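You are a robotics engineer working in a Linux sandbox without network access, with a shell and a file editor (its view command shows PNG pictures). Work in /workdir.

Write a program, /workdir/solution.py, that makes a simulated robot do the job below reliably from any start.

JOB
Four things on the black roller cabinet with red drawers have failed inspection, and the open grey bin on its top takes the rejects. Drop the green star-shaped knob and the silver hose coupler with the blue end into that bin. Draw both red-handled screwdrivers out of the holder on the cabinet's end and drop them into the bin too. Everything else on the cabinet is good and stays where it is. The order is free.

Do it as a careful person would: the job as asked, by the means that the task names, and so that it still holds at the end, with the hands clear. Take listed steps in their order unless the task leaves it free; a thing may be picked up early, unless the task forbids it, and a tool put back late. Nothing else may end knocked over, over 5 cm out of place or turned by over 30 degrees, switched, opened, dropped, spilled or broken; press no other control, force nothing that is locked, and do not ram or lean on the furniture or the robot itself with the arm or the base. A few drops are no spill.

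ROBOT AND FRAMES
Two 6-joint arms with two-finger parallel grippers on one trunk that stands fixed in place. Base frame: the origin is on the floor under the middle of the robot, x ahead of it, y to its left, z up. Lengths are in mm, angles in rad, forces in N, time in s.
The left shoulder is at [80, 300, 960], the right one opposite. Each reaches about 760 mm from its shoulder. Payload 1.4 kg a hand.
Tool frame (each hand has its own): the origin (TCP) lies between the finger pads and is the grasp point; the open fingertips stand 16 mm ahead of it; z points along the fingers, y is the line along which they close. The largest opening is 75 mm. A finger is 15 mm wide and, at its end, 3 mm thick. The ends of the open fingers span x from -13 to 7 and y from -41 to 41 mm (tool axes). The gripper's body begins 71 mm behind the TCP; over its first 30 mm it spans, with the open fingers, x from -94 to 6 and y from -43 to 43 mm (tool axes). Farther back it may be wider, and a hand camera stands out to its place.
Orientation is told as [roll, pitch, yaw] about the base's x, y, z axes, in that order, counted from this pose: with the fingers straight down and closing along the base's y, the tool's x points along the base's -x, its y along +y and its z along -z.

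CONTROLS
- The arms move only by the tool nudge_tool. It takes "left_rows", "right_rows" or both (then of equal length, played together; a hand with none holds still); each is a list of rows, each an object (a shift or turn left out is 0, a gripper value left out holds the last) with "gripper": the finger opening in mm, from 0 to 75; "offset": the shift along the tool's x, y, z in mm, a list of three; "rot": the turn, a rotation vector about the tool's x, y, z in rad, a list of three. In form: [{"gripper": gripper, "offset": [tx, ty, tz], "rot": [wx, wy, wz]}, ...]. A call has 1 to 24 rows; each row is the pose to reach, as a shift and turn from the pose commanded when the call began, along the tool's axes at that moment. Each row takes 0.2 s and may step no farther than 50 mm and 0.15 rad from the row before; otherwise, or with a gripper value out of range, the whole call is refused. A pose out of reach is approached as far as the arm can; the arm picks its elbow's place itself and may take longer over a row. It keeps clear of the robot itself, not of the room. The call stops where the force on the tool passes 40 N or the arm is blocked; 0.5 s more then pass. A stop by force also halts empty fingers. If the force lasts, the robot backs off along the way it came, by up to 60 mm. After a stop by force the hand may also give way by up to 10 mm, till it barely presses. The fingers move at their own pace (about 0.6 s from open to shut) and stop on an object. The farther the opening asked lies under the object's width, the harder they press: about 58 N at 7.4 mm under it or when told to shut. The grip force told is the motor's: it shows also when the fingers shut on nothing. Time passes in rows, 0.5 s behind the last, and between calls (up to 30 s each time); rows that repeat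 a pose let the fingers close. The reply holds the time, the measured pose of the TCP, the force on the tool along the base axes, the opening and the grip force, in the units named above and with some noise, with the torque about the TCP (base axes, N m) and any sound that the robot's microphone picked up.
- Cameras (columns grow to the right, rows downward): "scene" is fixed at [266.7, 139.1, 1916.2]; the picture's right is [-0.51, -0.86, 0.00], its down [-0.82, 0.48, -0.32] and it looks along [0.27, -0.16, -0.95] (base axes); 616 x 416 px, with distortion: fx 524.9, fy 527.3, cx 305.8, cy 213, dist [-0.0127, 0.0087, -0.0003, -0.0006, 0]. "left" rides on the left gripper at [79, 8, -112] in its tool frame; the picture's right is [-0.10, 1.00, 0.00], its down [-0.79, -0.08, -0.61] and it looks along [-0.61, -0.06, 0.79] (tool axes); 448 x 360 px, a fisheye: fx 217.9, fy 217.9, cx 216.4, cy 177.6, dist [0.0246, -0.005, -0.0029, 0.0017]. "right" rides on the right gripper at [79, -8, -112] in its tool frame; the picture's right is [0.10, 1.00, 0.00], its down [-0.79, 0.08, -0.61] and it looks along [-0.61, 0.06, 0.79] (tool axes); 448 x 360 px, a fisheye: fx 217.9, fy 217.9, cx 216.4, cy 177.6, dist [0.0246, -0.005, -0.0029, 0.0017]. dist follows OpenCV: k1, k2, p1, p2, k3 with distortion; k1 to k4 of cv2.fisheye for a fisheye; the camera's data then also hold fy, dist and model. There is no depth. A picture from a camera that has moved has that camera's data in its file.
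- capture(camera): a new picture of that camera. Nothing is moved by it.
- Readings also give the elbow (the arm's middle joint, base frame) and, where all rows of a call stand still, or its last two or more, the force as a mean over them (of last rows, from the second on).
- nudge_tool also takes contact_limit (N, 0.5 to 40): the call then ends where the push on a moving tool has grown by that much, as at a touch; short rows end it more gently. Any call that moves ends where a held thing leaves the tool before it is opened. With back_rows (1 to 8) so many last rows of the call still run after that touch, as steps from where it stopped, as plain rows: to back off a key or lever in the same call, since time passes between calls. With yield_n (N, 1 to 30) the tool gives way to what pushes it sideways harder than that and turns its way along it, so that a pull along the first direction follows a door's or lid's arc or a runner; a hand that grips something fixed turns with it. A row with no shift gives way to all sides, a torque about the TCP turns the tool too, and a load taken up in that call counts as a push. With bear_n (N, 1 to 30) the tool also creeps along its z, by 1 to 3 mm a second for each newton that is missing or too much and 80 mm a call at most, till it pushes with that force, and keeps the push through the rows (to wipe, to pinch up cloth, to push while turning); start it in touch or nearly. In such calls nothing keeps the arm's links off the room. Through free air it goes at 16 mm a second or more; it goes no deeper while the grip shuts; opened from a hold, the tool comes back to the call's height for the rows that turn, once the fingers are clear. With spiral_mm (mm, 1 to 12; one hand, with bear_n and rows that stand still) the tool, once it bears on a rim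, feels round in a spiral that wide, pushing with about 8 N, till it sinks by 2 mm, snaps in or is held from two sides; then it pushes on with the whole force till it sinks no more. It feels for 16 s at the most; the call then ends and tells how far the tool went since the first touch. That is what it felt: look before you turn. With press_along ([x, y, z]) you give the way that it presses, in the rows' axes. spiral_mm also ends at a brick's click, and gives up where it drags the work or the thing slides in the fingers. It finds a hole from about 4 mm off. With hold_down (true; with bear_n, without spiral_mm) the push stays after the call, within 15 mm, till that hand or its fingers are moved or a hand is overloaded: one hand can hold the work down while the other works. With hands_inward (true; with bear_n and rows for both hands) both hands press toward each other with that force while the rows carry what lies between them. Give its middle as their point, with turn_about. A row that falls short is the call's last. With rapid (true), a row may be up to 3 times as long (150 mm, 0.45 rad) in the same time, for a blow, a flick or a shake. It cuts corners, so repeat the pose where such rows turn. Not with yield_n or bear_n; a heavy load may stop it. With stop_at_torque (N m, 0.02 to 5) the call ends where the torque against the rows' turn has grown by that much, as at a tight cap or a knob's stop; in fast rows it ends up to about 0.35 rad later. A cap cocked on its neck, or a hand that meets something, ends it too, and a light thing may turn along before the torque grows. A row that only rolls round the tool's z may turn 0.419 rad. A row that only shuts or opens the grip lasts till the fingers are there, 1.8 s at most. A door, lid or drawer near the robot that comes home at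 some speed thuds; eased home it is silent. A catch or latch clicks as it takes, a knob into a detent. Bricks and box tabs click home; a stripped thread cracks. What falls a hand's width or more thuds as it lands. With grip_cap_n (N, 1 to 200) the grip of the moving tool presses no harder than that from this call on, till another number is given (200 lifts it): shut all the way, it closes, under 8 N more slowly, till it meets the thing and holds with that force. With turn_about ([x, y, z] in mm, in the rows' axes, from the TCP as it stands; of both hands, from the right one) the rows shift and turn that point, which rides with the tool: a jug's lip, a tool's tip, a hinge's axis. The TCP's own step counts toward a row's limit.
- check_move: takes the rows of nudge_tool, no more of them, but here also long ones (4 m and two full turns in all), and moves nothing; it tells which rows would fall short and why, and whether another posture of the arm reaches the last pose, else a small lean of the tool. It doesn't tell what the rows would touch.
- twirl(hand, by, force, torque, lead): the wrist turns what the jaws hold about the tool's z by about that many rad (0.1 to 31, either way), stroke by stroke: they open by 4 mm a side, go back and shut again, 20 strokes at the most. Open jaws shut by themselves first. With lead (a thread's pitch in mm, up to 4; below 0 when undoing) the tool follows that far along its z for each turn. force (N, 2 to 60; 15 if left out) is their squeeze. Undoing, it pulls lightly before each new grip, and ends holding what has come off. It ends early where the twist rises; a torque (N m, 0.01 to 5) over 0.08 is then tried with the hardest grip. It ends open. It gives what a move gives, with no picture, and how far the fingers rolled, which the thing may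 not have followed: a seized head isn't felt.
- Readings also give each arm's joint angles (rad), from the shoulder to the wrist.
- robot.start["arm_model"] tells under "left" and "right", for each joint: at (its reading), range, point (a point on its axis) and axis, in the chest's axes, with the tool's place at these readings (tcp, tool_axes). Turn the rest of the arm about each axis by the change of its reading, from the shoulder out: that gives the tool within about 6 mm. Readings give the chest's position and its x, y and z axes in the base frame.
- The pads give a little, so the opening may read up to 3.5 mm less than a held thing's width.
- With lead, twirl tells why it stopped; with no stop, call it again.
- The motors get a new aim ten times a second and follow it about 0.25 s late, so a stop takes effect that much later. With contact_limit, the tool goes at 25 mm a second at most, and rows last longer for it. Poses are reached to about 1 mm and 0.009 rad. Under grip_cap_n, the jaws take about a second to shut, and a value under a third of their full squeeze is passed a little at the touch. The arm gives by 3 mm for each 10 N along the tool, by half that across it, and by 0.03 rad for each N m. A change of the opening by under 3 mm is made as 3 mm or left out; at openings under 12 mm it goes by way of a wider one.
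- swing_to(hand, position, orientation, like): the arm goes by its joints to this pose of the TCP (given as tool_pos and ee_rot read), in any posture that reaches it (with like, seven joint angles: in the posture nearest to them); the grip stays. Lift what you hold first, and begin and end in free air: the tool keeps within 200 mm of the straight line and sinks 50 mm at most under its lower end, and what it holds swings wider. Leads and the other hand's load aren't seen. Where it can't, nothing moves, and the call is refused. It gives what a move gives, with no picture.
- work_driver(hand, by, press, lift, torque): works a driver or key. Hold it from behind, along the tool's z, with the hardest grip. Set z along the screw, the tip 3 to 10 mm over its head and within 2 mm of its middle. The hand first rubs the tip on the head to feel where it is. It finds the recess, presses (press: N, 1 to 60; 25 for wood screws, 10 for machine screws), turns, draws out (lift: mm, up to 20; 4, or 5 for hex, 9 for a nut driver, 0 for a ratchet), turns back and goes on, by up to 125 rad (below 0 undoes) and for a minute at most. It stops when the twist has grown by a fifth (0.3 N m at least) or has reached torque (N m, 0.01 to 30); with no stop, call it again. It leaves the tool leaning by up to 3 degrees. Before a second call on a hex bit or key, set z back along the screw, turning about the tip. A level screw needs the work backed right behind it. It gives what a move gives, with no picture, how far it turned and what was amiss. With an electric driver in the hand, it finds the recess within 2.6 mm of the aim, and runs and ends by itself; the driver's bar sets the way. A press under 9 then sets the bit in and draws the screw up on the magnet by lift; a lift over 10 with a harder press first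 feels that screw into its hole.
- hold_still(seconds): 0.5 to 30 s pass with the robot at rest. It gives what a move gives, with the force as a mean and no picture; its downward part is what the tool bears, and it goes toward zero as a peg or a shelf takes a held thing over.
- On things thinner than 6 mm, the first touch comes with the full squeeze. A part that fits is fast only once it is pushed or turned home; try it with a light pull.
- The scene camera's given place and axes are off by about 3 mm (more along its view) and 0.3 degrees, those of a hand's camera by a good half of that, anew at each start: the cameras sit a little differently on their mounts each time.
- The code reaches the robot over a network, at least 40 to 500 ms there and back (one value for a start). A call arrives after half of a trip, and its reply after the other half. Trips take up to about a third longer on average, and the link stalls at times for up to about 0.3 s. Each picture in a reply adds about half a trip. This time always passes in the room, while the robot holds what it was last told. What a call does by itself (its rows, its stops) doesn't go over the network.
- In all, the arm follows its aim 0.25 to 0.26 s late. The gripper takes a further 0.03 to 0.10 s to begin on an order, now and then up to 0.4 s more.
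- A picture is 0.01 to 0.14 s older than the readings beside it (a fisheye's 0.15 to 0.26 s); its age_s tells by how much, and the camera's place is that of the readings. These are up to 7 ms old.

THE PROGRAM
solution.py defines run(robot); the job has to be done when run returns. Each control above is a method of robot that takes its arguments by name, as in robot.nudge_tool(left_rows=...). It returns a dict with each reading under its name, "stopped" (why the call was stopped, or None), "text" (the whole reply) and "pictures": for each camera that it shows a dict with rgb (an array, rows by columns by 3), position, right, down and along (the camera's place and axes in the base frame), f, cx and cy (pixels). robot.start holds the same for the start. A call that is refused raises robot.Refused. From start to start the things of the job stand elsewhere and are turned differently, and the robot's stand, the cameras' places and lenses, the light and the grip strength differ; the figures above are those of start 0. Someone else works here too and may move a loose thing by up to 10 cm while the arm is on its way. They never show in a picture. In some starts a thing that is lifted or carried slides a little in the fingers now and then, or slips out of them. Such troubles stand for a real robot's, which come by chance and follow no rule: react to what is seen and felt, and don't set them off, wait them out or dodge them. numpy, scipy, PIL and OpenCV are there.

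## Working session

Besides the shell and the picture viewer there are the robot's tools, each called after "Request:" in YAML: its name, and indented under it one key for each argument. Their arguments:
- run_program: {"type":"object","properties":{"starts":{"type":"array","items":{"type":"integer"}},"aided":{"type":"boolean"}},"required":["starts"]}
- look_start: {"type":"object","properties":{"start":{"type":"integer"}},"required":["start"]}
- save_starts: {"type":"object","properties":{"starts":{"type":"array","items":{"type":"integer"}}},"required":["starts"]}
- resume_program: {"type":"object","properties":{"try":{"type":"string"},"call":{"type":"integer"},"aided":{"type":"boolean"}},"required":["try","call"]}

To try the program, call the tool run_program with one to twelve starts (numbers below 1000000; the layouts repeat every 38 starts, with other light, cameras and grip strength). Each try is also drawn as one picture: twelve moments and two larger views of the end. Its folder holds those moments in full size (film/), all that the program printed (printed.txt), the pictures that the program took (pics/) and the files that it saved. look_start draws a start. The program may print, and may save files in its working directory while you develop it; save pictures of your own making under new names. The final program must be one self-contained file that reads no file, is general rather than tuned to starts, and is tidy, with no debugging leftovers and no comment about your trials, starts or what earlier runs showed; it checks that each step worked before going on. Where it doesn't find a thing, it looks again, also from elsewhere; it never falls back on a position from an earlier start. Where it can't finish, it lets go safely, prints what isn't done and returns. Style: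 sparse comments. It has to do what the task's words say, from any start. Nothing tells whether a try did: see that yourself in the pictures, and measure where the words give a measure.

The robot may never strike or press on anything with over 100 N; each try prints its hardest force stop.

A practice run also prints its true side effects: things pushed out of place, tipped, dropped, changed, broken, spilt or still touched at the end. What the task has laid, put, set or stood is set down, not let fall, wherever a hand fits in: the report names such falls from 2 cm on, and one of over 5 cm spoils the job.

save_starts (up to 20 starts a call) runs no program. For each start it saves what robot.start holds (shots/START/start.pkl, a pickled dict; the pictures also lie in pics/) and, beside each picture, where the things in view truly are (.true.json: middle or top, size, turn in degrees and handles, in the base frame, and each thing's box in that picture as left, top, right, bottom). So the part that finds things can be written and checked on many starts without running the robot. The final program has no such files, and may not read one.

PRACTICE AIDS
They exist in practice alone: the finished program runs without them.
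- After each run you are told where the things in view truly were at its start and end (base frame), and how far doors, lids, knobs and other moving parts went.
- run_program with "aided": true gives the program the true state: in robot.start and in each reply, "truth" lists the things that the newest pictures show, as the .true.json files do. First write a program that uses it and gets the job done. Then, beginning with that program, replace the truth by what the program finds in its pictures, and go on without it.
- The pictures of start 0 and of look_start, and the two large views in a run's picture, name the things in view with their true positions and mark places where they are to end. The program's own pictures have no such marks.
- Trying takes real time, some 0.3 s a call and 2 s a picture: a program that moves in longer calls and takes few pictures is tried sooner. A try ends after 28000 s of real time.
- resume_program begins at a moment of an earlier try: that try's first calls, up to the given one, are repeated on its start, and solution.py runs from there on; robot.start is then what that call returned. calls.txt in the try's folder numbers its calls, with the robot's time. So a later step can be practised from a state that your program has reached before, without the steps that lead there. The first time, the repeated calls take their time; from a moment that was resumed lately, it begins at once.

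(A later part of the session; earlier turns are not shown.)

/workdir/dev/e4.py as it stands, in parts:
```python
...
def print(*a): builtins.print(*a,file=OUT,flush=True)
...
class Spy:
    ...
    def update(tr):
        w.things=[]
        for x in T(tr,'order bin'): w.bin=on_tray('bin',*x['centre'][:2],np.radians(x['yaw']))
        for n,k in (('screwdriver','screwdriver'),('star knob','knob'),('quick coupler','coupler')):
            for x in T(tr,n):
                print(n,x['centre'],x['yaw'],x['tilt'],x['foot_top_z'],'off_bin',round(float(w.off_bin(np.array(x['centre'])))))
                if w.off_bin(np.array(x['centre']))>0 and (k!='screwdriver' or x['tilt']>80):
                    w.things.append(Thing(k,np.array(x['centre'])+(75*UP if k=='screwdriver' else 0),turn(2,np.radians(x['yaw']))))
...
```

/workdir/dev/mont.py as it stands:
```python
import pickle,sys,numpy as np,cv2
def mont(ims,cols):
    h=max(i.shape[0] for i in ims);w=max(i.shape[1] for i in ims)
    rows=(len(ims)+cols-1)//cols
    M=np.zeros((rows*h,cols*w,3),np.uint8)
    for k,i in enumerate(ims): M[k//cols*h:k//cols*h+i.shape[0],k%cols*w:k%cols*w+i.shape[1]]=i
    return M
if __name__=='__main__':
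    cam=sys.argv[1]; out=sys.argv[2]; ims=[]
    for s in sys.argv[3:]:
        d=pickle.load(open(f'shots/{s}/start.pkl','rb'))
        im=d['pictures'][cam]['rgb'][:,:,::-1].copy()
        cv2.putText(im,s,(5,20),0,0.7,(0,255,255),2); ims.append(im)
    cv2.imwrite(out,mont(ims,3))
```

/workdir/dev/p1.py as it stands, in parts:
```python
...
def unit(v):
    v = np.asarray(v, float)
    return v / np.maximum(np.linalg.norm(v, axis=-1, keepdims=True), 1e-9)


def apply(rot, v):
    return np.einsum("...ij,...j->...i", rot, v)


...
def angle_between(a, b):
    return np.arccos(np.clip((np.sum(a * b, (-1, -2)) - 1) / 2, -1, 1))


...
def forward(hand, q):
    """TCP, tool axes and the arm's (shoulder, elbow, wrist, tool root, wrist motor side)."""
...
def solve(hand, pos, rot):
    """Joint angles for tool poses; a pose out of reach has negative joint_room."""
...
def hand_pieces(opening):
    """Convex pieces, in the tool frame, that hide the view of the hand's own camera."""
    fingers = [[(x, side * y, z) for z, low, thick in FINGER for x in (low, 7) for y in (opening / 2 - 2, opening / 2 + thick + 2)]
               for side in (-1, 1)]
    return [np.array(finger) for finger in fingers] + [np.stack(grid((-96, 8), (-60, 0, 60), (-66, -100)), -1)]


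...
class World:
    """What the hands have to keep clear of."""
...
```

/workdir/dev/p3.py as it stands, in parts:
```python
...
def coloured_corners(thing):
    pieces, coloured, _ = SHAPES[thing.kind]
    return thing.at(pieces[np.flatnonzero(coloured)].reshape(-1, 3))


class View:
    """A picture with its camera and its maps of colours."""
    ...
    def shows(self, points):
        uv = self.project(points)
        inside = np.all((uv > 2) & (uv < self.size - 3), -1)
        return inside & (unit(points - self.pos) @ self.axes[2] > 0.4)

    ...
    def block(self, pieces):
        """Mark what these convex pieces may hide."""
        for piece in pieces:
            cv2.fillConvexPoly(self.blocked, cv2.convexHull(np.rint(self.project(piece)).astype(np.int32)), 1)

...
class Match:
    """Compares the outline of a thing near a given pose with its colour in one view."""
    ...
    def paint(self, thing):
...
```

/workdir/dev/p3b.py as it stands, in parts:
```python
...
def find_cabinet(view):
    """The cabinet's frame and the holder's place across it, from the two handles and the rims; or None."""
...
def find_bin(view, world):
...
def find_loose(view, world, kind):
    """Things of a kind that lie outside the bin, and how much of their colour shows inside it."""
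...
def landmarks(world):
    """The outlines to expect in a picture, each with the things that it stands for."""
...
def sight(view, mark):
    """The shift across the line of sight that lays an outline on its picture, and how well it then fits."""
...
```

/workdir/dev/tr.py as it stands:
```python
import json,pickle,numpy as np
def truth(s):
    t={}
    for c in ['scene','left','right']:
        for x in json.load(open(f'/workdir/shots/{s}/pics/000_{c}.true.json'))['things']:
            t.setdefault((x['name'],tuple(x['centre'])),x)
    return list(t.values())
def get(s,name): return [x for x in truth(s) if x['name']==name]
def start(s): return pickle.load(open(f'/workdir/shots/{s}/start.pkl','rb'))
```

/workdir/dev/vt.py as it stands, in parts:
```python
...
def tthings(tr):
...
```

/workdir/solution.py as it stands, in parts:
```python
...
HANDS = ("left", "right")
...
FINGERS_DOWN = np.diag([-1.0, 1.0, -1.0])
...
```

View /workdir/view/a.png

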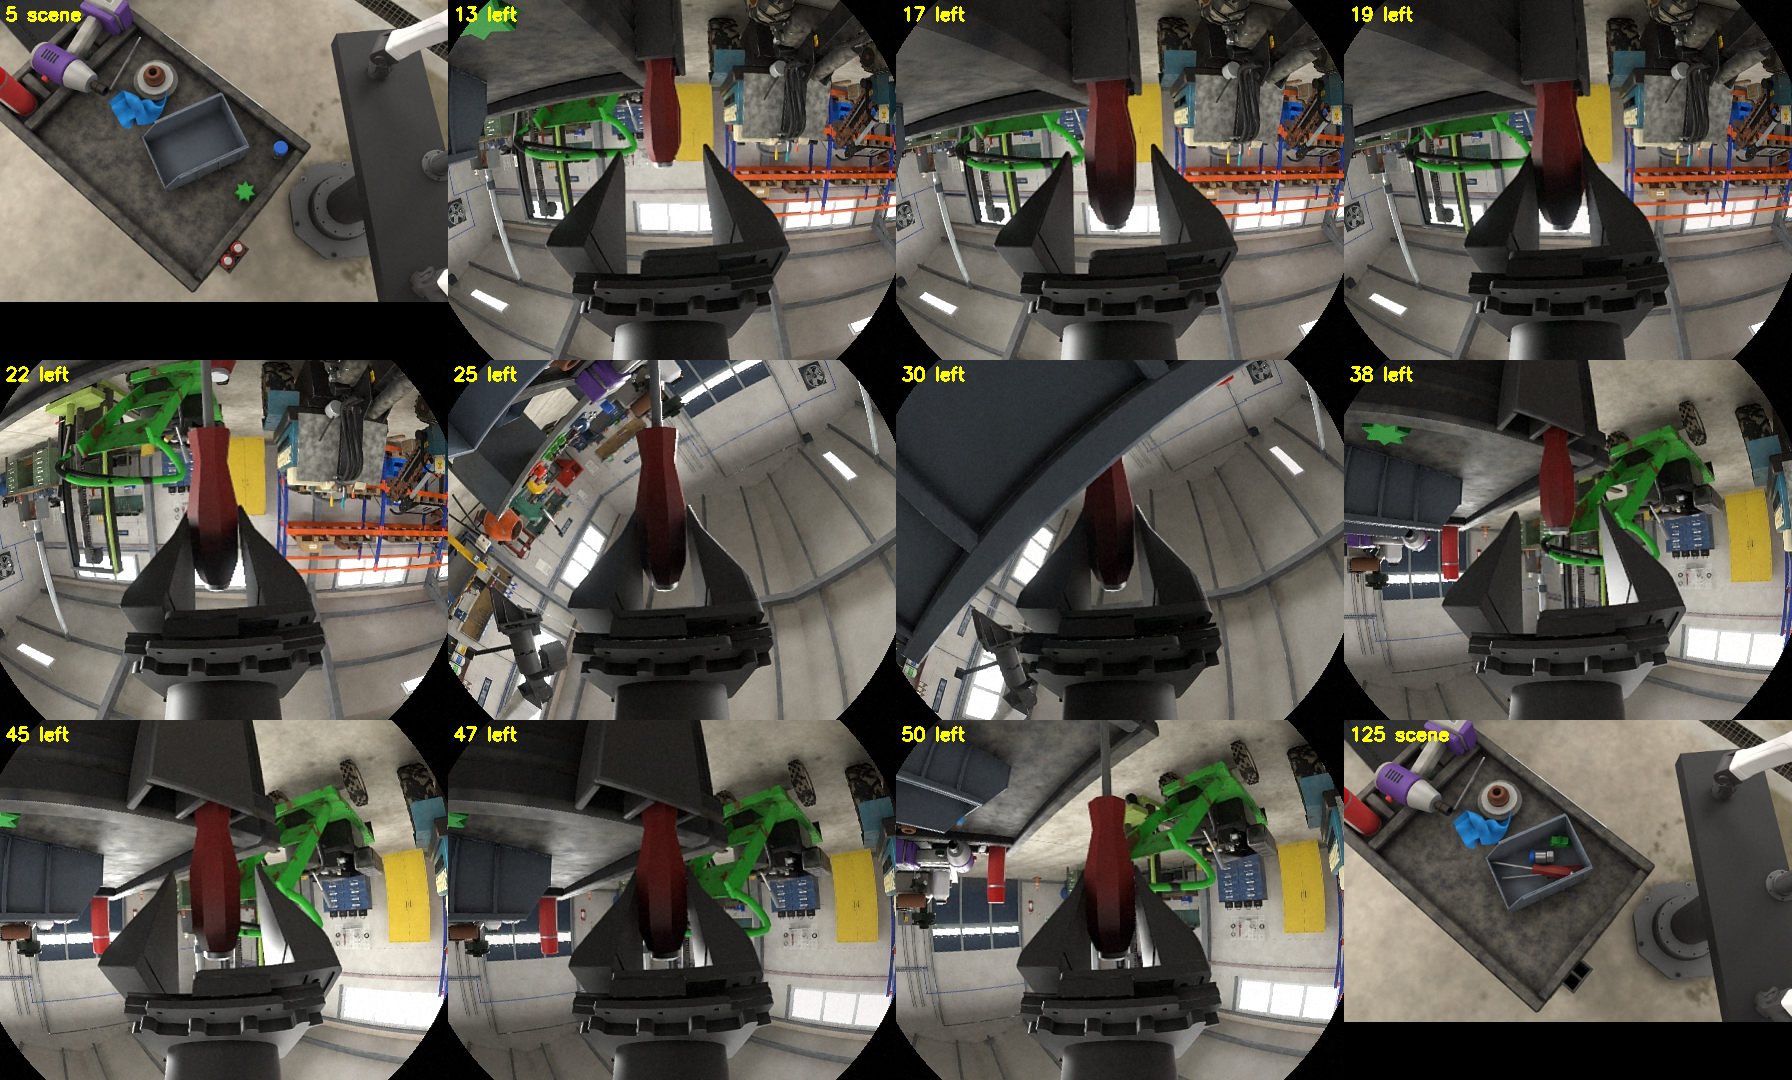

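```bash
cd /workdir/dev && cat > p4.py <<'EOF'


# ---------------------------------------------------------------- moving

class Calibration:
    """An arm's readings are off by joint offsets and a shift. Its camera's sightings of known places reveal them."""
    SPREAD = np.array([0.015, 0.015, 0.02, 0.03, 0.03, 0.035, 5, 5, 2])
    NOISE = 1.5

    def __init__(self, hand):
        self.hand, self.errors, self.sightings = hand, np.zeros(9), []

    def actual(self, pos, rot, errors=None):
        errors = self.errors if errors is None else errors
        pos, rot, _ = forward(self.hand, solve(self.hand, pos, rot) + errors[:6])
        return pos + errors[6:], rot

    def nominal(self, pos, rot):
        return forward(self.hand, solve(self.hand, pos - self.errors[6:], rot) - self.errors[:6])[:2]

    def learn(self, sightings):
        """Each sighting is the tool's pose as read, the camera's place and ray in the tool frame, and the place seen."""
        self.sightings += sightings
        if not sightings:
            return
        read_pos, read_rot, eye, ray, place = map(np.array, zip(*self.sightings))

        def misses(scaled, tolerance):
            pos, rot = self.actual(read_pos, read_rot, scaled * self.SPREAD)
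            miss = np.cross(place - pos - apply(rot, eye), apply(rot, ray)) / self.NOISE
            size = np.sum(miss ** 2, 1, keepdims=True) / tolerance ** 2 + 1e-9
            return np.r_[(miss * np.sqrt(np.log1p(size) / size)).ravel(), scaled]

        scaled = np.zeros(9)
        for tolerance in (10, 4, 2):
            scaled = least_squares(misses, scaled, args=(tolerance,)).x
        self.errors = scaled * self.SPREAD


class Rig:
    """The robot's controls and cameras, with poses in the base frame as the fixed camera sees it."""

    def __init__(self, robot):
        self.robot = robot
        self.readings = dict(robot.start)
        self.calibration = {hand: Calibration(hand) for hand in HANDS}
        self.aim = {hand: self.reading(hand) for hand in HANDS}

    def reading(self, hand):
        rot = Rotation.from_euler("xyz", self.readings[hand + "_ee_rot"]).as_matrix() @ FINGERS_DOWN
        return np.array(self.readings[hand + "_tool_pos"], float), rot

    def pose(self, hand):
        return self.calibration[hand].actual(*self.reading(hand))

    def joints(self, hand):
        return solve(hand, *self.pose(hand))

    def opening(self, hand):
        return self.readings[hand + "_opening"]

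    def capture(self, camera):
        reply = self.robot.capture(camera=camera)
        self.readings.update(reply)
        return View(reply["pictures"][camera])

    def look(self, hand, marks=()):
        """A view from the hand's camera. The marks that show in it calibrate the arm."""
        view = self.capture(hand)
        read_pos, read_rot = self.reading(hand)
        eye, axes = (view.pos - read_pos) @ read_rot, view.axes @ read_rot
        view.block(piece @ read_rot.T + read_pos for piece in hand_pieces(self.opening(hand)))

        def mount():
            pos, rot = self.pose(hand)
            view.pos, view.axes = pos + rot @ eye, axes @ rot.T
            return rot

        rot, sightings = mount(), []
        for mark in marks:
            if view.shows(coloured_corners(mark)).mean() > 0.9:
                shift, quality = sight(view, mark)
                if quality > 0.65:
                    place = coloured_corners(mark).mean(0)
                    sightings.append((read_pos, read_rot, eye, unit(place + shift - view.pos) @ rot, place))
        self.calibration[hand].learn(sightings)
        mount()
        return view

    def send(self, hand, poses, opening=None, **options):
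        """Play poses, as the arm reads them, as the rows of one call; True if nothing stopped it."""
        pos0, rot0 = self.aim[hand]
        rows = [{"offset": ((pos - pos0) @ rot0).tolist(), "rot": Rotation.from_matrix(rot0.T @ rot).as_rotvec().tolist()}
                for pos, rot in poses]
        if opening is not None:
            rows[0]["gripper"] = float(opening)
        reply = self.robot.nudge_tool(**{hand + "_rows": rows}, **options)
        self.readings.update(reply)
        (pos, rot), (aim_pos, aim_rot) = self.reading(hand), poses[-1]
        lost = reply["stopped"] or np.linalg.norm(pos - aim_pos) > 15 or angle_between(rot, aim_rot) > 0.06
        self.aim[hand] = (pos, rot) if lost else (aim_pos, aim_rot)
        return not reply["stopped"]

    def glide(self, hand, pos, rot, step, opening=None, **options):
        """Follow densely given poses, easing in and out, by about step mm a row."""
        effort = np.maximum(np.linalg.norm(np.diff(pos, axis=0), axis=1) / step, angle_between(rot[1:], rot[:-1]) / 0.11)
        effort = np.r_[0, np.cumsum(effort + 1e-6)]
        calls = int(effort[-1] / 21) + 1
        share = effort[-1] / calls
        count = int(np.ceil(share)) + (2 if share > 2 else 0)
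        pace = np.minimum(np.minimum(np.arange(count), np.arange(count)[::-1]) + 1, 3)
        for call in range(calls):
            marks = np.interp(share * (call + np.cumsum(pace) / pace.sum()), effort, np.arange(len(pos)))
            if not self.send(hand, [(pos[i], rot[i]) for i in np.rint(marks).astype(int)], opening, **options):
                return False
        return True

    def follow(self, hand, path, opening=None, step=34):
        """Go along a path of joint angles."""
        t = np.linspace(0, len(path) - 1, 1500)
        pos, rot, _ = forward(hand, np.stack([np.interp(t, np.arange(len(path)), column) for column in path.T], -1))
        return self.glide(hand, *self.calibration[hand].nominal(pos, rot), step, opening)

    def line(self, hand, pos, rot, step, opening=None, **options):
        """Go straight to a pose, making up for what the arm now lags behind its aim."""
        pos, rot = self.calibration[hand].nominal(pos, rot)
        (now_pos, now_rot), (aim_pos, aim_rot) = self.reading(hand), self.aim[hand]
        t = np.linspace(0, 1, 300)[:, None]
        turning = Rotation.from_rotvec(t * Rotation.from_matrix(rot @ now_rot.T).as_rotvec()).as_matrix()
        return self.glide(hand, aim_pos + t * (pos - now_pos), turning @ aim_rot, step, opening, **options)

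    def settle(self, hand, pos, rot, within, **options):
        for _ in range(3):
            now_pos, now_rot = self.pose(hand)
            if np.linalg.norm(now_pos - pos) < within and angle_between(now_rot, rot) < 0.015:
                break
            if not self.line(hand, pos, rot, 6, **options):
                return False
        return True

    def grip(self, hand, opening):
        self.send(hand, [self.aim[hand]] * 4, opening)
        return self.opening(hand)
EOF
cat > t15.py <<'EOF'
from vt import *
exec(open('p4.py').read())
class Fake:
    def __init__(s,L): s.start=L[0][3];s.cur=None
    def capture(s,camera):
        k,c,p,r=s.cur;return dict(r,pictures={camera:p})
for run in sys.argv[1:]:
    L=pickle.load(open(f'../runs/{run}/log.pkl','rb'));fake=Fake(L);rig=Rig(fake)
    v=View(L[0][2]);c,hy=find_cabinet(v);W=World(c,None,hy);W.bin=find_bin(v,W);W.things=sum([find_loose(v,W,k)[0] for k in WANTED],[])
    marks=[m for m,_ in landmarks(W)]
    for e in L[1:]:
        k,c,p,r=e
        if c=='scene': continue
        fake.cur=e;t0=time.time()
        v=rig.look(c);pre=[sight(v,m) for m in marks]
        v=rig.look(c,marks);post=[sight(v,m) for m in marks]
        E=rig.calibration[c].errors
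        print(k,c[0],' '.join(f'{np.linalg.norm(a[0]):4.1f}>{np.linalg.norm(b[0]):4.1f}({b[1]:.2f})' for a,b in zip(pre,post)),np.degrees(E[:6]),E[6:],f'{time.time()-t0:.1f}')
EOF
python3 t15.py 007_start21 007_start27
```

```text
8 l 13.0> 2.9(0.81)  9.0> 1.8(0.88) 19.3> 2.7(0.78)  3.5> 0.7(0.77) [ 0.1  0.7  0.5  0.7 -0.4  2. ] [ 2.8 -1.8 -0. ] 0.2
10 l  1.5> 1.9(0.87)  2.3> 2.2(0.88)  4.4> 4.8(0.77)  1.1> 0.9(0.79) [ 0.1  0.8  0.5  0.9 -0.6  2. ] [ 3.  -3.1  0.1] 0.1
12 l  5.1> 3.1(0.87)  3.8> 2.3(0.88)  4.6> 2.3(0.76)  2.1> 2.3(0.78) [-0.1  0.7  0.5  0.7 -0.7  2.2] [ 2. -2.  0.] 0.2
14 l  0.6> 0.5(0.83)  1.0> 1.0(0.89)  1.2> 0.8(0.78)  1.3> 1.1(0.79) [-0.2  0.7  0.5  0.7 -0.7  2.2] [ 1.9 -2.5  0. ] 0.1
16 l  1.2> 1.3(0.87)  1.4> 1.4(0.88)  1.2> 0.5(0.77)  0.2> 0.2(0.79) [-0.2  0.7  0.6  0.7 -0.9  2.1] [ 1.4 -2.6 -0. ] 0.1
18 l  1.4> 2.0(0.82)  1.2> 1.2(0.88)  0.2> 0.2(0.78)  0.6> 0.4(0.80) [-0.3  0.8  0.6  0.7 -1.   2.1] [ 1.  -2.9 -0. ] 0.1
20 l  1.2> 1.2(0.87)  2.0> 1.6(0.89)  2.2> 1.7(0.77)  0.9> 1.3(0.79) [-0.3  0.7  0.7  0.5 -1.1  2.1] [ 0.5 -2.4 -0.2] 0.1
22 l  1.7> 1.7(0.88)  0.7> 0.7(0.88)  0.6> 0.4(0.78)  0.7> 0.6(0.79) [-0.4  0.8  0.7  0.5 -1.2  2.1] [ 0.3 -2.7 -0.2] 0.1
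24 l  1.5> 1.1(0.90)  1.7> 1.7(0.88)  1.0> 1.4(0.77)  0.8> 0.8(0.78) [-0.4  0.8  0.7  0.4 -1.3  2. ] [-0.  -2.7 -0.2] 0.1
26 l  1.7> 1.7(0.88)  0.0> 0.5(0.88)  1.0> 2.1(0.76)  0.7> 0.5(0.78) [-0.5  0.8  0.7  0.5 -1.4  2. ] [-0.1 -2.9 -0.2] 0.1
28 l  1.1> 1.0(0.88)  1.6> 1.4(0.89)  1.9> 1.5(0.78)  0.5> 0.6(0.79) [-0.5  0.8  0.8  0.5 -1.5  2. ] [-0.4 -3.3 -0.2] 0.1
30 l  0.8> 0.7(0.87)  1.3> 1.1(0.89)  2.2> 2.0(0.77)  0.5> 0.7(0.79) [-0.5  0.9  0.8  0.4 -1.6  2. ] [-0.6 -3.4 -0.2] 0.1
32 l  1.4> 1.3(0.87)  0.8> 0.8(0.88)  0.3> 1.1(0.78)  0.5> 0.4(0.80) [-0.5  0.9  0.8  0.4 -1.7  1.9] [-0.9 -3.5 -0.3] 0.1
34 l 11.5> 2.2(0.75)  8.5> 0.3(0.89) 14.5> 3.7(0.78)  5.2> 1.5(0.79) [0.5 0.1 0.5 0.6 0.5 2.7] [ 3.5 -0.5 -0.2] 0.1
36 l  3.9> 3.8(0.89)  3.8> 3.6(0.88)  5.2> 4.3(0.76)  1.6> 1.4(0.78) [0.5 0.1 0.5 0.6 0.5 2.7] [ 3.4 -0.7 -0.4] 0.1
38 l  2.2> 1.1(0.71)  0.4> 0.5(0.88)  2.4> 2.3(0.78)  1.6> 1.5(0.79) [0.5 0.  0.5 0.6 0.5 2.8] [ 3.3 -0.9 -0.3] 0.1
41 l  0.0> 0.0(0.00) 10.6>10.5(0.90) 14.1>14.0(0.79)  6.9> 6.0(0.77) [0.6 0.1 0.5 0.5 0.5 2.9] [ 2.5 -1.2 -0.2] 0.1
44 l  1.3> 1.2(0.88)  2.6> 2.5(0.89)  3.0> 3.0(0.79)  1.0> 1.3(0.76) [0.6 0.  0.6 0.5 0.5 2.8] [ 2.7 -1.1 -0.3] 0.1
46 l  1.3> 1.5(0.85)  4.0> 3.9(0.88)  5.1> 5.2(0.79)  4.5> 5.3(0.82) [0.7 0.  0.6 0.5 0.5 2.9] [ 2.3 -1.3 -0.2] 0.1
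48 l  0.0> 0.0(0.00)  3.4> 3.3(0.90) 13.9> 9.1(0.80)  1.4> 1.3(0.80) [ 0.6 -0.   0.7  0.4  0.5  2.8] [ 2.8 -0.6  0.1] 0.1
51 l  8.7> 8.4(0.89) 10.0> 9.5(0.89) 12.3>11.4(0.80)  5.7> 5.9(0.75) [0.6 0.2 0.4 0.5 0.5 2.9] [ 1.9 -0.5  0.1] 0.1
54 l  2.3> 2.0(0.93)  2.9> 2.9(0.89)  8.2> 6.9(0.76)  1.7> 1.6(0.78) [0.6 0.2 0.3 0.6 0.5 2.8] [ 2.2 -0.7 -0.5] 0.2
56 l  0.0> 0.0(0.00)  1.7> 1.7(0.90)  9.3> 8.9(0.80)  1.4> 0.1(0.80) [0.6 0.2 0.3 0.6 0.5 2.8] [ 2.3 -0.8 -0.5] 0.2
58 l  2.6> 2.1(0.74)  0.0> 0.3(0.90)  1.3> 1.0(0.78)  2.3> 2.4(0.77) [0.7 0.1 0.3 0.6 0.6 2.9] [ 2.2 -1.1 -0.6] 0.2
60 l  2.0> 1.9(0.73)  2.2> 2.4(0.90)  6.9> 2.9(0.81)  0.3> 0.4(0.81) [0.7 0.2 0.2 0.7 0.6 2.9] [ 2.1 -1.4 -0.6] 0.2
64 r 13.4> 0.9(0.91) 18.1> 4.1(0.87) 10.7> 9.5(0.88) 19.3> 0.3(0.74) [-0.2  0.4 -0.  -1.7 -0.2  2.9] [ 1.2  2.8 -0.4] 0.2
66 r  3.1> 2.0(0.92)  1.1> 2.3(0.87) 12.7>11.9(0.88)  2.5> 1.3(0.76) [-0.2  0.3  0.2 -1.9 -0.3  2.9] [ 0.2  2.3 -0.4] 0.2
68 r  3.1> 2.4(0.90)  0.8> 1.4(0.88)  4.5> 3.0(0.90)  3.4> 1.3(0.83) [-0.   0.1  0.1 -1.9  0.2  2.6] [-1.4  3.1 -0.4] 0.2
70 r  4.8> 2.7(0.87)  5.1> 3.9(0.87) 23.0>14.8(0.82)  2.3> 0.5(0.78) [ 0.   0.2  0.2 -2.4  0.   2.9] [-3.2  1.7 -0.6] 0.2
72 r  1.6> 1.2(0.93)  4.9> 4.1(0.87) 16.4>15.8(0.87)  2.0> 0.6(0.77) [ 0.2  0.4 -0.1 -2.3  0.1  3.2] [-2.9  0.4 -0.9] 0.2
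74 r  1.3> 1.2(0.91)  2.9> 2.8(0.86) 12.9>12.5(0.90)  1.9> 1.7(0.74) [ 0.3  0.3  0.  -2.4  0.   3.3] [-2.7  0.2 -1.1] 0.2
76 r  1.6> 1.2(0.86)  4.8> 4.5(0.87) 14.6>13.2(0.82)  2.2> 0.9(0.78) [ 0.2  0.2  0.2 -2.6  0.1  3.3] [-2.9  0.3 -1.2] 0.2
79 r  8.8> 7.4(0.88)  6.7> 6.0(0.90)  0.0> 0.0(0.00)  8.8> 7.8(0.82) [ 0.3  0.4 -0.1 -2.5  0.2  3.3] [-4.2  0.5 -0.9] 0.1
81 r  6.2> 4.6(0.88)  5.3> 4.4(0.87)  0.0> 0.0(0.00)  8.3> 7.5(0.79) [ 0.3  0.6 -0.3 -2.6  0.1  3.3] [-5.7 -0.3 -0.4] 0.1
83 r  7.4> 6.3(0.89)  4.7> 3.9(0.90)  0.0> 0.0(0.00)  7.5> 7.0(0.83) [ 0.3  0.7 -0.4 -2.6  0.1  3.3] [-6.5 -0.9  0.2] 0.1
86 r  0.2> 0.4(0.91)  2.5> 2.5(0.89)  7.1> 7.1(0.84)  3.4> 3.1(0.78) [ 0.3  0.7 -0.4 -2.6  0.1  3.3] [-6.3 -0.8  0.1] 0.2
89 r  5.9> 5.1(0.86)  3.2> 2.4(0.90)  0.0> 0.0(0.00)  8.4> 7.7(0.85) [ 0.4  0.9 -0.7 -2.5  0.2  3.4] [-7.2 -1.6  0.6] 0.1
92 r  0.4> 0.1(0.91)  2.4> 2.6(0.90)  7.4> 7.5(0.84)  2.9> 1.8(0.79) [ 0.5  0.9 -0.7 -2.5  0.2  3.4] [-6.9 -1.6  0.5] 0.2
7 l  9.3> 0.9(0.84)  6.1> 1.8(0.87)  9.2> 3.5(0.92)  7.0> 0.9(0.77) [-0.4 -0.1  0.2  0.1  0.4  1.1] [-1.5 -0.8 -0.2] 0.1
9 l  0.5> 0.8(0.85)  2.2> 0.9(0.87)  4.5> 1.9(0.93)  0.4> 0.9(0.76) [-0.3 -0.3  0.2 -0.2  0.3  1. ] [-3.5 -1.5 -0.4] 0.1
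11 l  3.1> 2.0(0.86)  1.7> 0.4(0.87)  4.0> 2.8(0.93)  3.5> 2.6(0.77) [-0.2 -0.3  0.4 -0.4  0.6  1.3] [-4.3 -1.1 -0.7] 0.1
13 l  1.8> 1.3(0.86)  0.4> 0.4(0.88)  2.0> 1.3(0.94)  2.7> 2.5(0.78) [-0.2 -0.4  0.4 -0.6  0.7  1.3] [-5.2 -1.5 -0.8] 0.1
15 l  1.4> 1.6(0.86)  0.6> 0.8(0.87)  1.0> 1.4(0.93)  2.0> 1.7(0.78) [-0.2 -0.5  0.4 -0.7  0.5  1.2] [-5.9 -2.2 -0.9] 0.1
17 l  1.2> 1.1(0.86)  0.1> 0.3(0.87)  1.0> 1.9(0.93)  1.9> 1.7(0.79) [-0.2 -0.6  0.5 -0.7  0.4  1.2] [-6.5 -2.7 -1. ] 0.1
19 l  1.7> 1.5(0.84)  0.5> 0.3(0.88)  0.2> 0.8(0.94)  2.1> 2.1(0.79) [-0.3 -0.6  0.4 -0.8  0.3  1.1] [-6.7 -3.1 -1. ] 0.1
21 l  1.1> 1.1(0.86)  0.5> 0.6(0.87)  0.4> 0.5(0.93)  1.4> 1.3(0.80) [-0.3 -0.7  0.4 -0.8  0.2  1.1] [-7.1 -3.6 -1. ] 0.1
23 l  0.9> 1.0(0.86)  0.4> 0.4(0.87)  1.4> 0.9(0.93)  1.3> 1.1(0.78) [-0.4 -0.7  0.4 -0.8  0.1  1.1] [-7.4 -4.  -1. ] 0.1
25 l  1.3> 1.2(0.85)  0.5> 0.2(0.88)  0.6> 0.6(0.93)  1.5> 1.3(0.78) [-0.4 -0.8  0.4 -0.8 -0.   1. ] [-7.7 -4.2 -1.1] 0.1
27 l  1.3> 1.0(0.84)  1.7> 1.5(0.88)  2.1> 2.0(0.93)  0.3> 0.4(0.78) [-0.5 -0.8  0.4 -0.9 -0.1  1. ] [-7.9 -4.4 -1.1] 0.1
29 l  0.8> 0.7(0.85)  0.4> 0.6(0.88)  0.7> 0.5(0.94)  0.8> 0.7(0.79) [-0.5 -0.8  0.4 -0.9 -0.1  1. ] [-8.1 -4.6 -1.1] 0.1
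31 l  0.6> 0.6(0.85)  1.6> 1.6(0.87)  2.2> 2.0(0.93)  0.4> 0.4(0.79) [-0.5 -0.9  0.4 -0.9 -0.2  1. ] [-8.2 -4.8 -1.1] 0.1
34 l 12.2> 1.7(0.86) 11.8> 1.9(0.90) 13.7> 1.6(0.92)  6.8> 0.8(0.73) [ 0.8 -1.4  1.1  0.5  0.9  2.5] [ 1.  -7.2 -1.6] 0.1
37 l  3.9> 2.3(0.91)  2.4> 0.9(0.89)  1.3> 2.2(0.95)  4.6> 1.8(0.78) [ 0.7 -1.1  1.3 -0.   1.2  2.3] [-0.2 -5.1 -1.6] 0.1
39 l  2.1> 2.5(0.76)  0.7> 1.0(0.82)  2.0> 2.4(0.93)  3.0> 2.4(0.81) [ 0.8 -1.   1.2  0.1  1.2  2.4] [-0.1 -5.9 -1.4] 0.1
41 l  2.1> 1.9(0.92)  0.9> 0.6(0.89)  1.9> 2.5(0.94)  2.0> 1.8(0.80) [ 0.8 -1.   1.2  0.   1.2  2.4] [-0.2 -5.4 -1.5] 0.1
44 l  0.9> 0.2(0.87)  2.2> 2.4(0.88)  4.0> 2.6(0.90)  0.5> 1.3(0.75) [ 0.6 -1.   1.   0.1  1.1  2.2] [-0.1 -5.1 -1.7] 0.1
47 l  0.0> 0.0(0.00)  1.2> 1.3(0.82)  2.0> 2.0(0.93)  2.4> 2.8(0.84) [ 0.6 -1.   1.1  0.1  1.1  2.3] [-0.1 -5.5 -1.7] 0.1
50 l  0.8> 0.5(0.95)  2.3> 1.8(0.91)  3.1> 3.0(0.92)  1.0> 0.9(0.80) [ 0.7 -1.   0.9  0.2  1.1  2.4] [-0.2 -6.1 -2. ] 0.1
53 l  4.6> 4.4(0.91)  2.2> 1.9(0.89)  0.6> 1.5(0.94)  3.3> 2.9(0.79) [ 0.7 -0.9  1.   0.2  1.1  2.4] [-0.2 -6.  -2. ] 0.1
56 l  0.0> 0.0(0.00)  2.1> 1.8(0.90)  2.5> 2.1(0.90)  0.9> 1.0(0.78) [ 0.6 -1.   0.9  0.3  1.   2.3] [ 0.1 -5.7 -2.2] 0.1
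58 l  2.8> 2.7(0.91)  0.9> 1.0(0.90)  1.3> 1.2(0.94)  2.1> 2.0(0.78) [ 0.6 -1.   0.9  0.2  1.   2.2] [ 0.1 -5.4 -2.2] 0.1
61 l  1.7> 1.7(0.84)  0.6> 0.6(0.88)  1.8> 1.6(0.94)  1.3> 1.2(0.80) [ 0.6 -1.   1.   0.2  1.   2.3] [ 0.1 -5.5 -2.2] 0.1
64 l  3.3> 2.9(0.94)  2.7> 2.2(0.91)  2.8> 2.5(0.94)  0.5> 0.4(0.80) [ 0.5 -1.2  1.2  0.1  1.1  2.2] [ 0.6 -5.  -2.3] 0.2
68 r 12.8> 0.7(0.91) 15.1> 0.9(0.89) 12.2> 0.6(0.93) 13.3> 3.5(0.85) [-0.1 -0.2  0.3  1.3 -0.  -1. ] [-1.4 -3.1  0.1] 0.1
70 r  4.8> 2.4(0.93)  1.4> 0.6(0.90)  0.9> 0.7(0.94)  3.0> 1.2(0.80) [-0.4  0.   0.4  1.3 -0.3 -1.6] [-0.3 -2.7  0. ] 0.2
73 r  3.6> 3.4(0.88)  4.9> 1.9(0.90)  0.0> 0.0(0.00)  5.6> 3.0(0.83) [-0.5 -0.   0.1  1.5 -0.7 -1.6] [-0.7 -4.3  0.5] 0.1
76 r  5.3> 2.0(0.69)  4.8> 0.8(0.82)  5.3> 2.3(0.93)  3.7> 1.7(0.83) [-0.9  0.5  0.2  0.9 -1.4 -1.9] [-2.4 -5.6  0.2] 0.2
78 r  2.8> 1.8(0.92)  2.9> 2.2(0.90)  3.0> 2.3(0.96)  2.2> 1.7(0.83) [-0.7  0.5  0.3  0.8 -1.1 -1.9] [-2.5 -5.2  0. ] 0.1
80 r  0.1> 0.2(0.90)  0.7> 0.5(0.89)  1.9> 1.5(0.94)  3.8> 3.3(0.79) [-0.7  0.5  0.2  0.9 -1.  -2. ] [-2.7 -4.5 -0.1] 0.1
82 r  1.3> 1.1(0.82)  1.8> 1.6(0.81)  2.0> 1.7(0.93)  2.4> 3.7(0.82) [-0.7  0.4  0.4  0.8 -1.1 -2. ] [-1.8 -4.8 -0.3] 0.1
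85 r  3.9> 3.2(0.93)  3.0> 2.1(0.92)  0.0> 0.0(0.00)  2.4> 1.6(0.84) [-0.7  0.5  0.3  0.8 -1.1 -2. ] [-3.  -5.2  0.1] 0.1
87 r  1.9> 1.7(0.94)  0.7> 0.7(0.91)  2.9> 3.2(0.77)  2.6> 2.8(0.81) [-0.7  0.6  0.2  0.9 -1.1 -2. ] [-3.3 -4.5  0.3] 0.1
89 r  3.2> 2.6(0.91)  2.3> 1.6(0.91)  0.0> 0.0(0.00)  2.4> 2.1(0.84) [-0.7  0.6  0.   1.1 -1.1 -2. ] [-3.2 -4.5  0.6] 0.1
92 r  4.7> 5.4(0.88)  1.7> 1.6(0.91)  1.9> 2.0(0.96)  1.7> 1.5(0.81) [-0.6  0.5  0.   1.1 -1.1 -2. ] [-2.3 -4.9  0.4] 0.1
95 r  1.9> 1.7(0.94)  1.0> 0.9(0.90)  3.0> 3.3(0.78)  3.6> 1.9(0.81) [-0.7  0.6 -0.1  1.2 -1.1 -2.1] [-2.5 -4.2  0.6] 0.1
98 r  0.0> 0.0(0.91)  1.4> 1.4(0.91)  0.9> 0.7(0.96)  1.6> 1.3(0.82) [-0.6  0.6 -0.1  1.2 -1.  -2. ] [-2.2 -4.3  0.5] 0.1
```

```bash
cd /workdir/dev && cat > t16.py <<'EOF'
from vt import *
exec(open('p4.py').read())
class Fake:
    def __init__(s,L): s.start=L[0][3];s.cur=None
    def capture(s,camera):
        k,c,p,r=s.cur;return dict(r,pictures={camera:p})
def draw2(pic,v,things,z=1.4):
    im=cv2.resize(pic['rgb'][:,:,::-1],None,fx=z,fy=z,interpolation=cv2.INTER_CUBIC)
    for t in things:
        if not v.shows(coloured_corners(t).mean(0)): continue
        m=Match(v,t,30);mask=m.paint(t)
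        for c in cv2.findContours(mask,cv2.RETR_LIST,cv2.CHAIN_APPROX_NONE)[0]:
            uv=((c[:,0]+.5)/m.zoom+m.low)*z-.5
            cv2.polylines(im,[np.rint(uv).astype(np.int32)],True,(0,255,255),1)
    return im
if __name__=='__main__':
    run=sys.argv[1];ims=[]
    L=pickle.load(open(f'../runs/{run}/log.pkl','rb'));fake=Fake(L);rig=Rig(fake)
    v=View(L[0][2]);c,hy=find_cabinet(v);W=World(c,None,hy);W.bin=find_bin(v,W);W.things=sum([find_loose(v,W,k)[0] for k in WANTED],[])
    marks=[m for m,_ in landmarks(W)]
    print([(m.kind,m.pos) for m in marks],[(t.kind,t.pos) for t in tthings(L[0][3]['truth'])])
    for e in L[1:]:
        k,c,p,r=e
        if c=='scene': continue
        fake.cur=e
        v=rig.look(c,marks)
        if str(k) in sys.argv[2:]:
            print(k,np.degrees(rig.joints(c)),p.get('age_s'),[(t.kind,t.pos) for t in tthings(r['truth']) if t.kind=='bin'])
            ims+=[draw2(p,v,marks)[:400]]
    cv2.imwrite('../view/a.png',mont(ims,3))
EOF
python3 t16.py 007_start21 41 51 70 72 79 86
```

```text
[('coupler', array([359.4, -89.9, 932. ])), ('knob', array([506.7,  29.7, 910. ])), ('bin', array([ 587.2, -124.7,    0. ])), ('pair', array([511.3, 154.2, 985. ]))] [('coupler', array([356., -95., 932.])), ('bin', array([ 582., -127.,    0.])), ('knob', array([503.,  24., 910.])), ('screwdriver', array([494., 139., 985.])), ('screwdriver', array([519., 164., 985.]))]
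41 [ -38.1   11.5   76.4   64.8  -10.9 -107.2] 0.195 [('bin', array([ 582., -127.,    0.]))]
51 [ -25.2   15.5   61.9   77.2    9.4 -100.4] 0.184 [('bin', array([ 582., -127.,    0.]))]
70 [38.6 12.1 63.5 72.5  1.4 96.1] 0.201 [('bin', array([ 582., -127.,    0.]))]
72 [25.   6.3 85.2 52.5 -8.2 87.2] 0.196 [('bin', array([ 582., -127.,    0.]))]
79 [ 35.5  13.4  71.3  63.4 -12.5 -94.7] 0.214 [('bin', array([ 582., -127.,    0.]))]
86 [ 17.4  14.8  77.3  59.5 -28.3 102.9] 0.218 [('bin', array([ 582., -127.,    0.]))]
```

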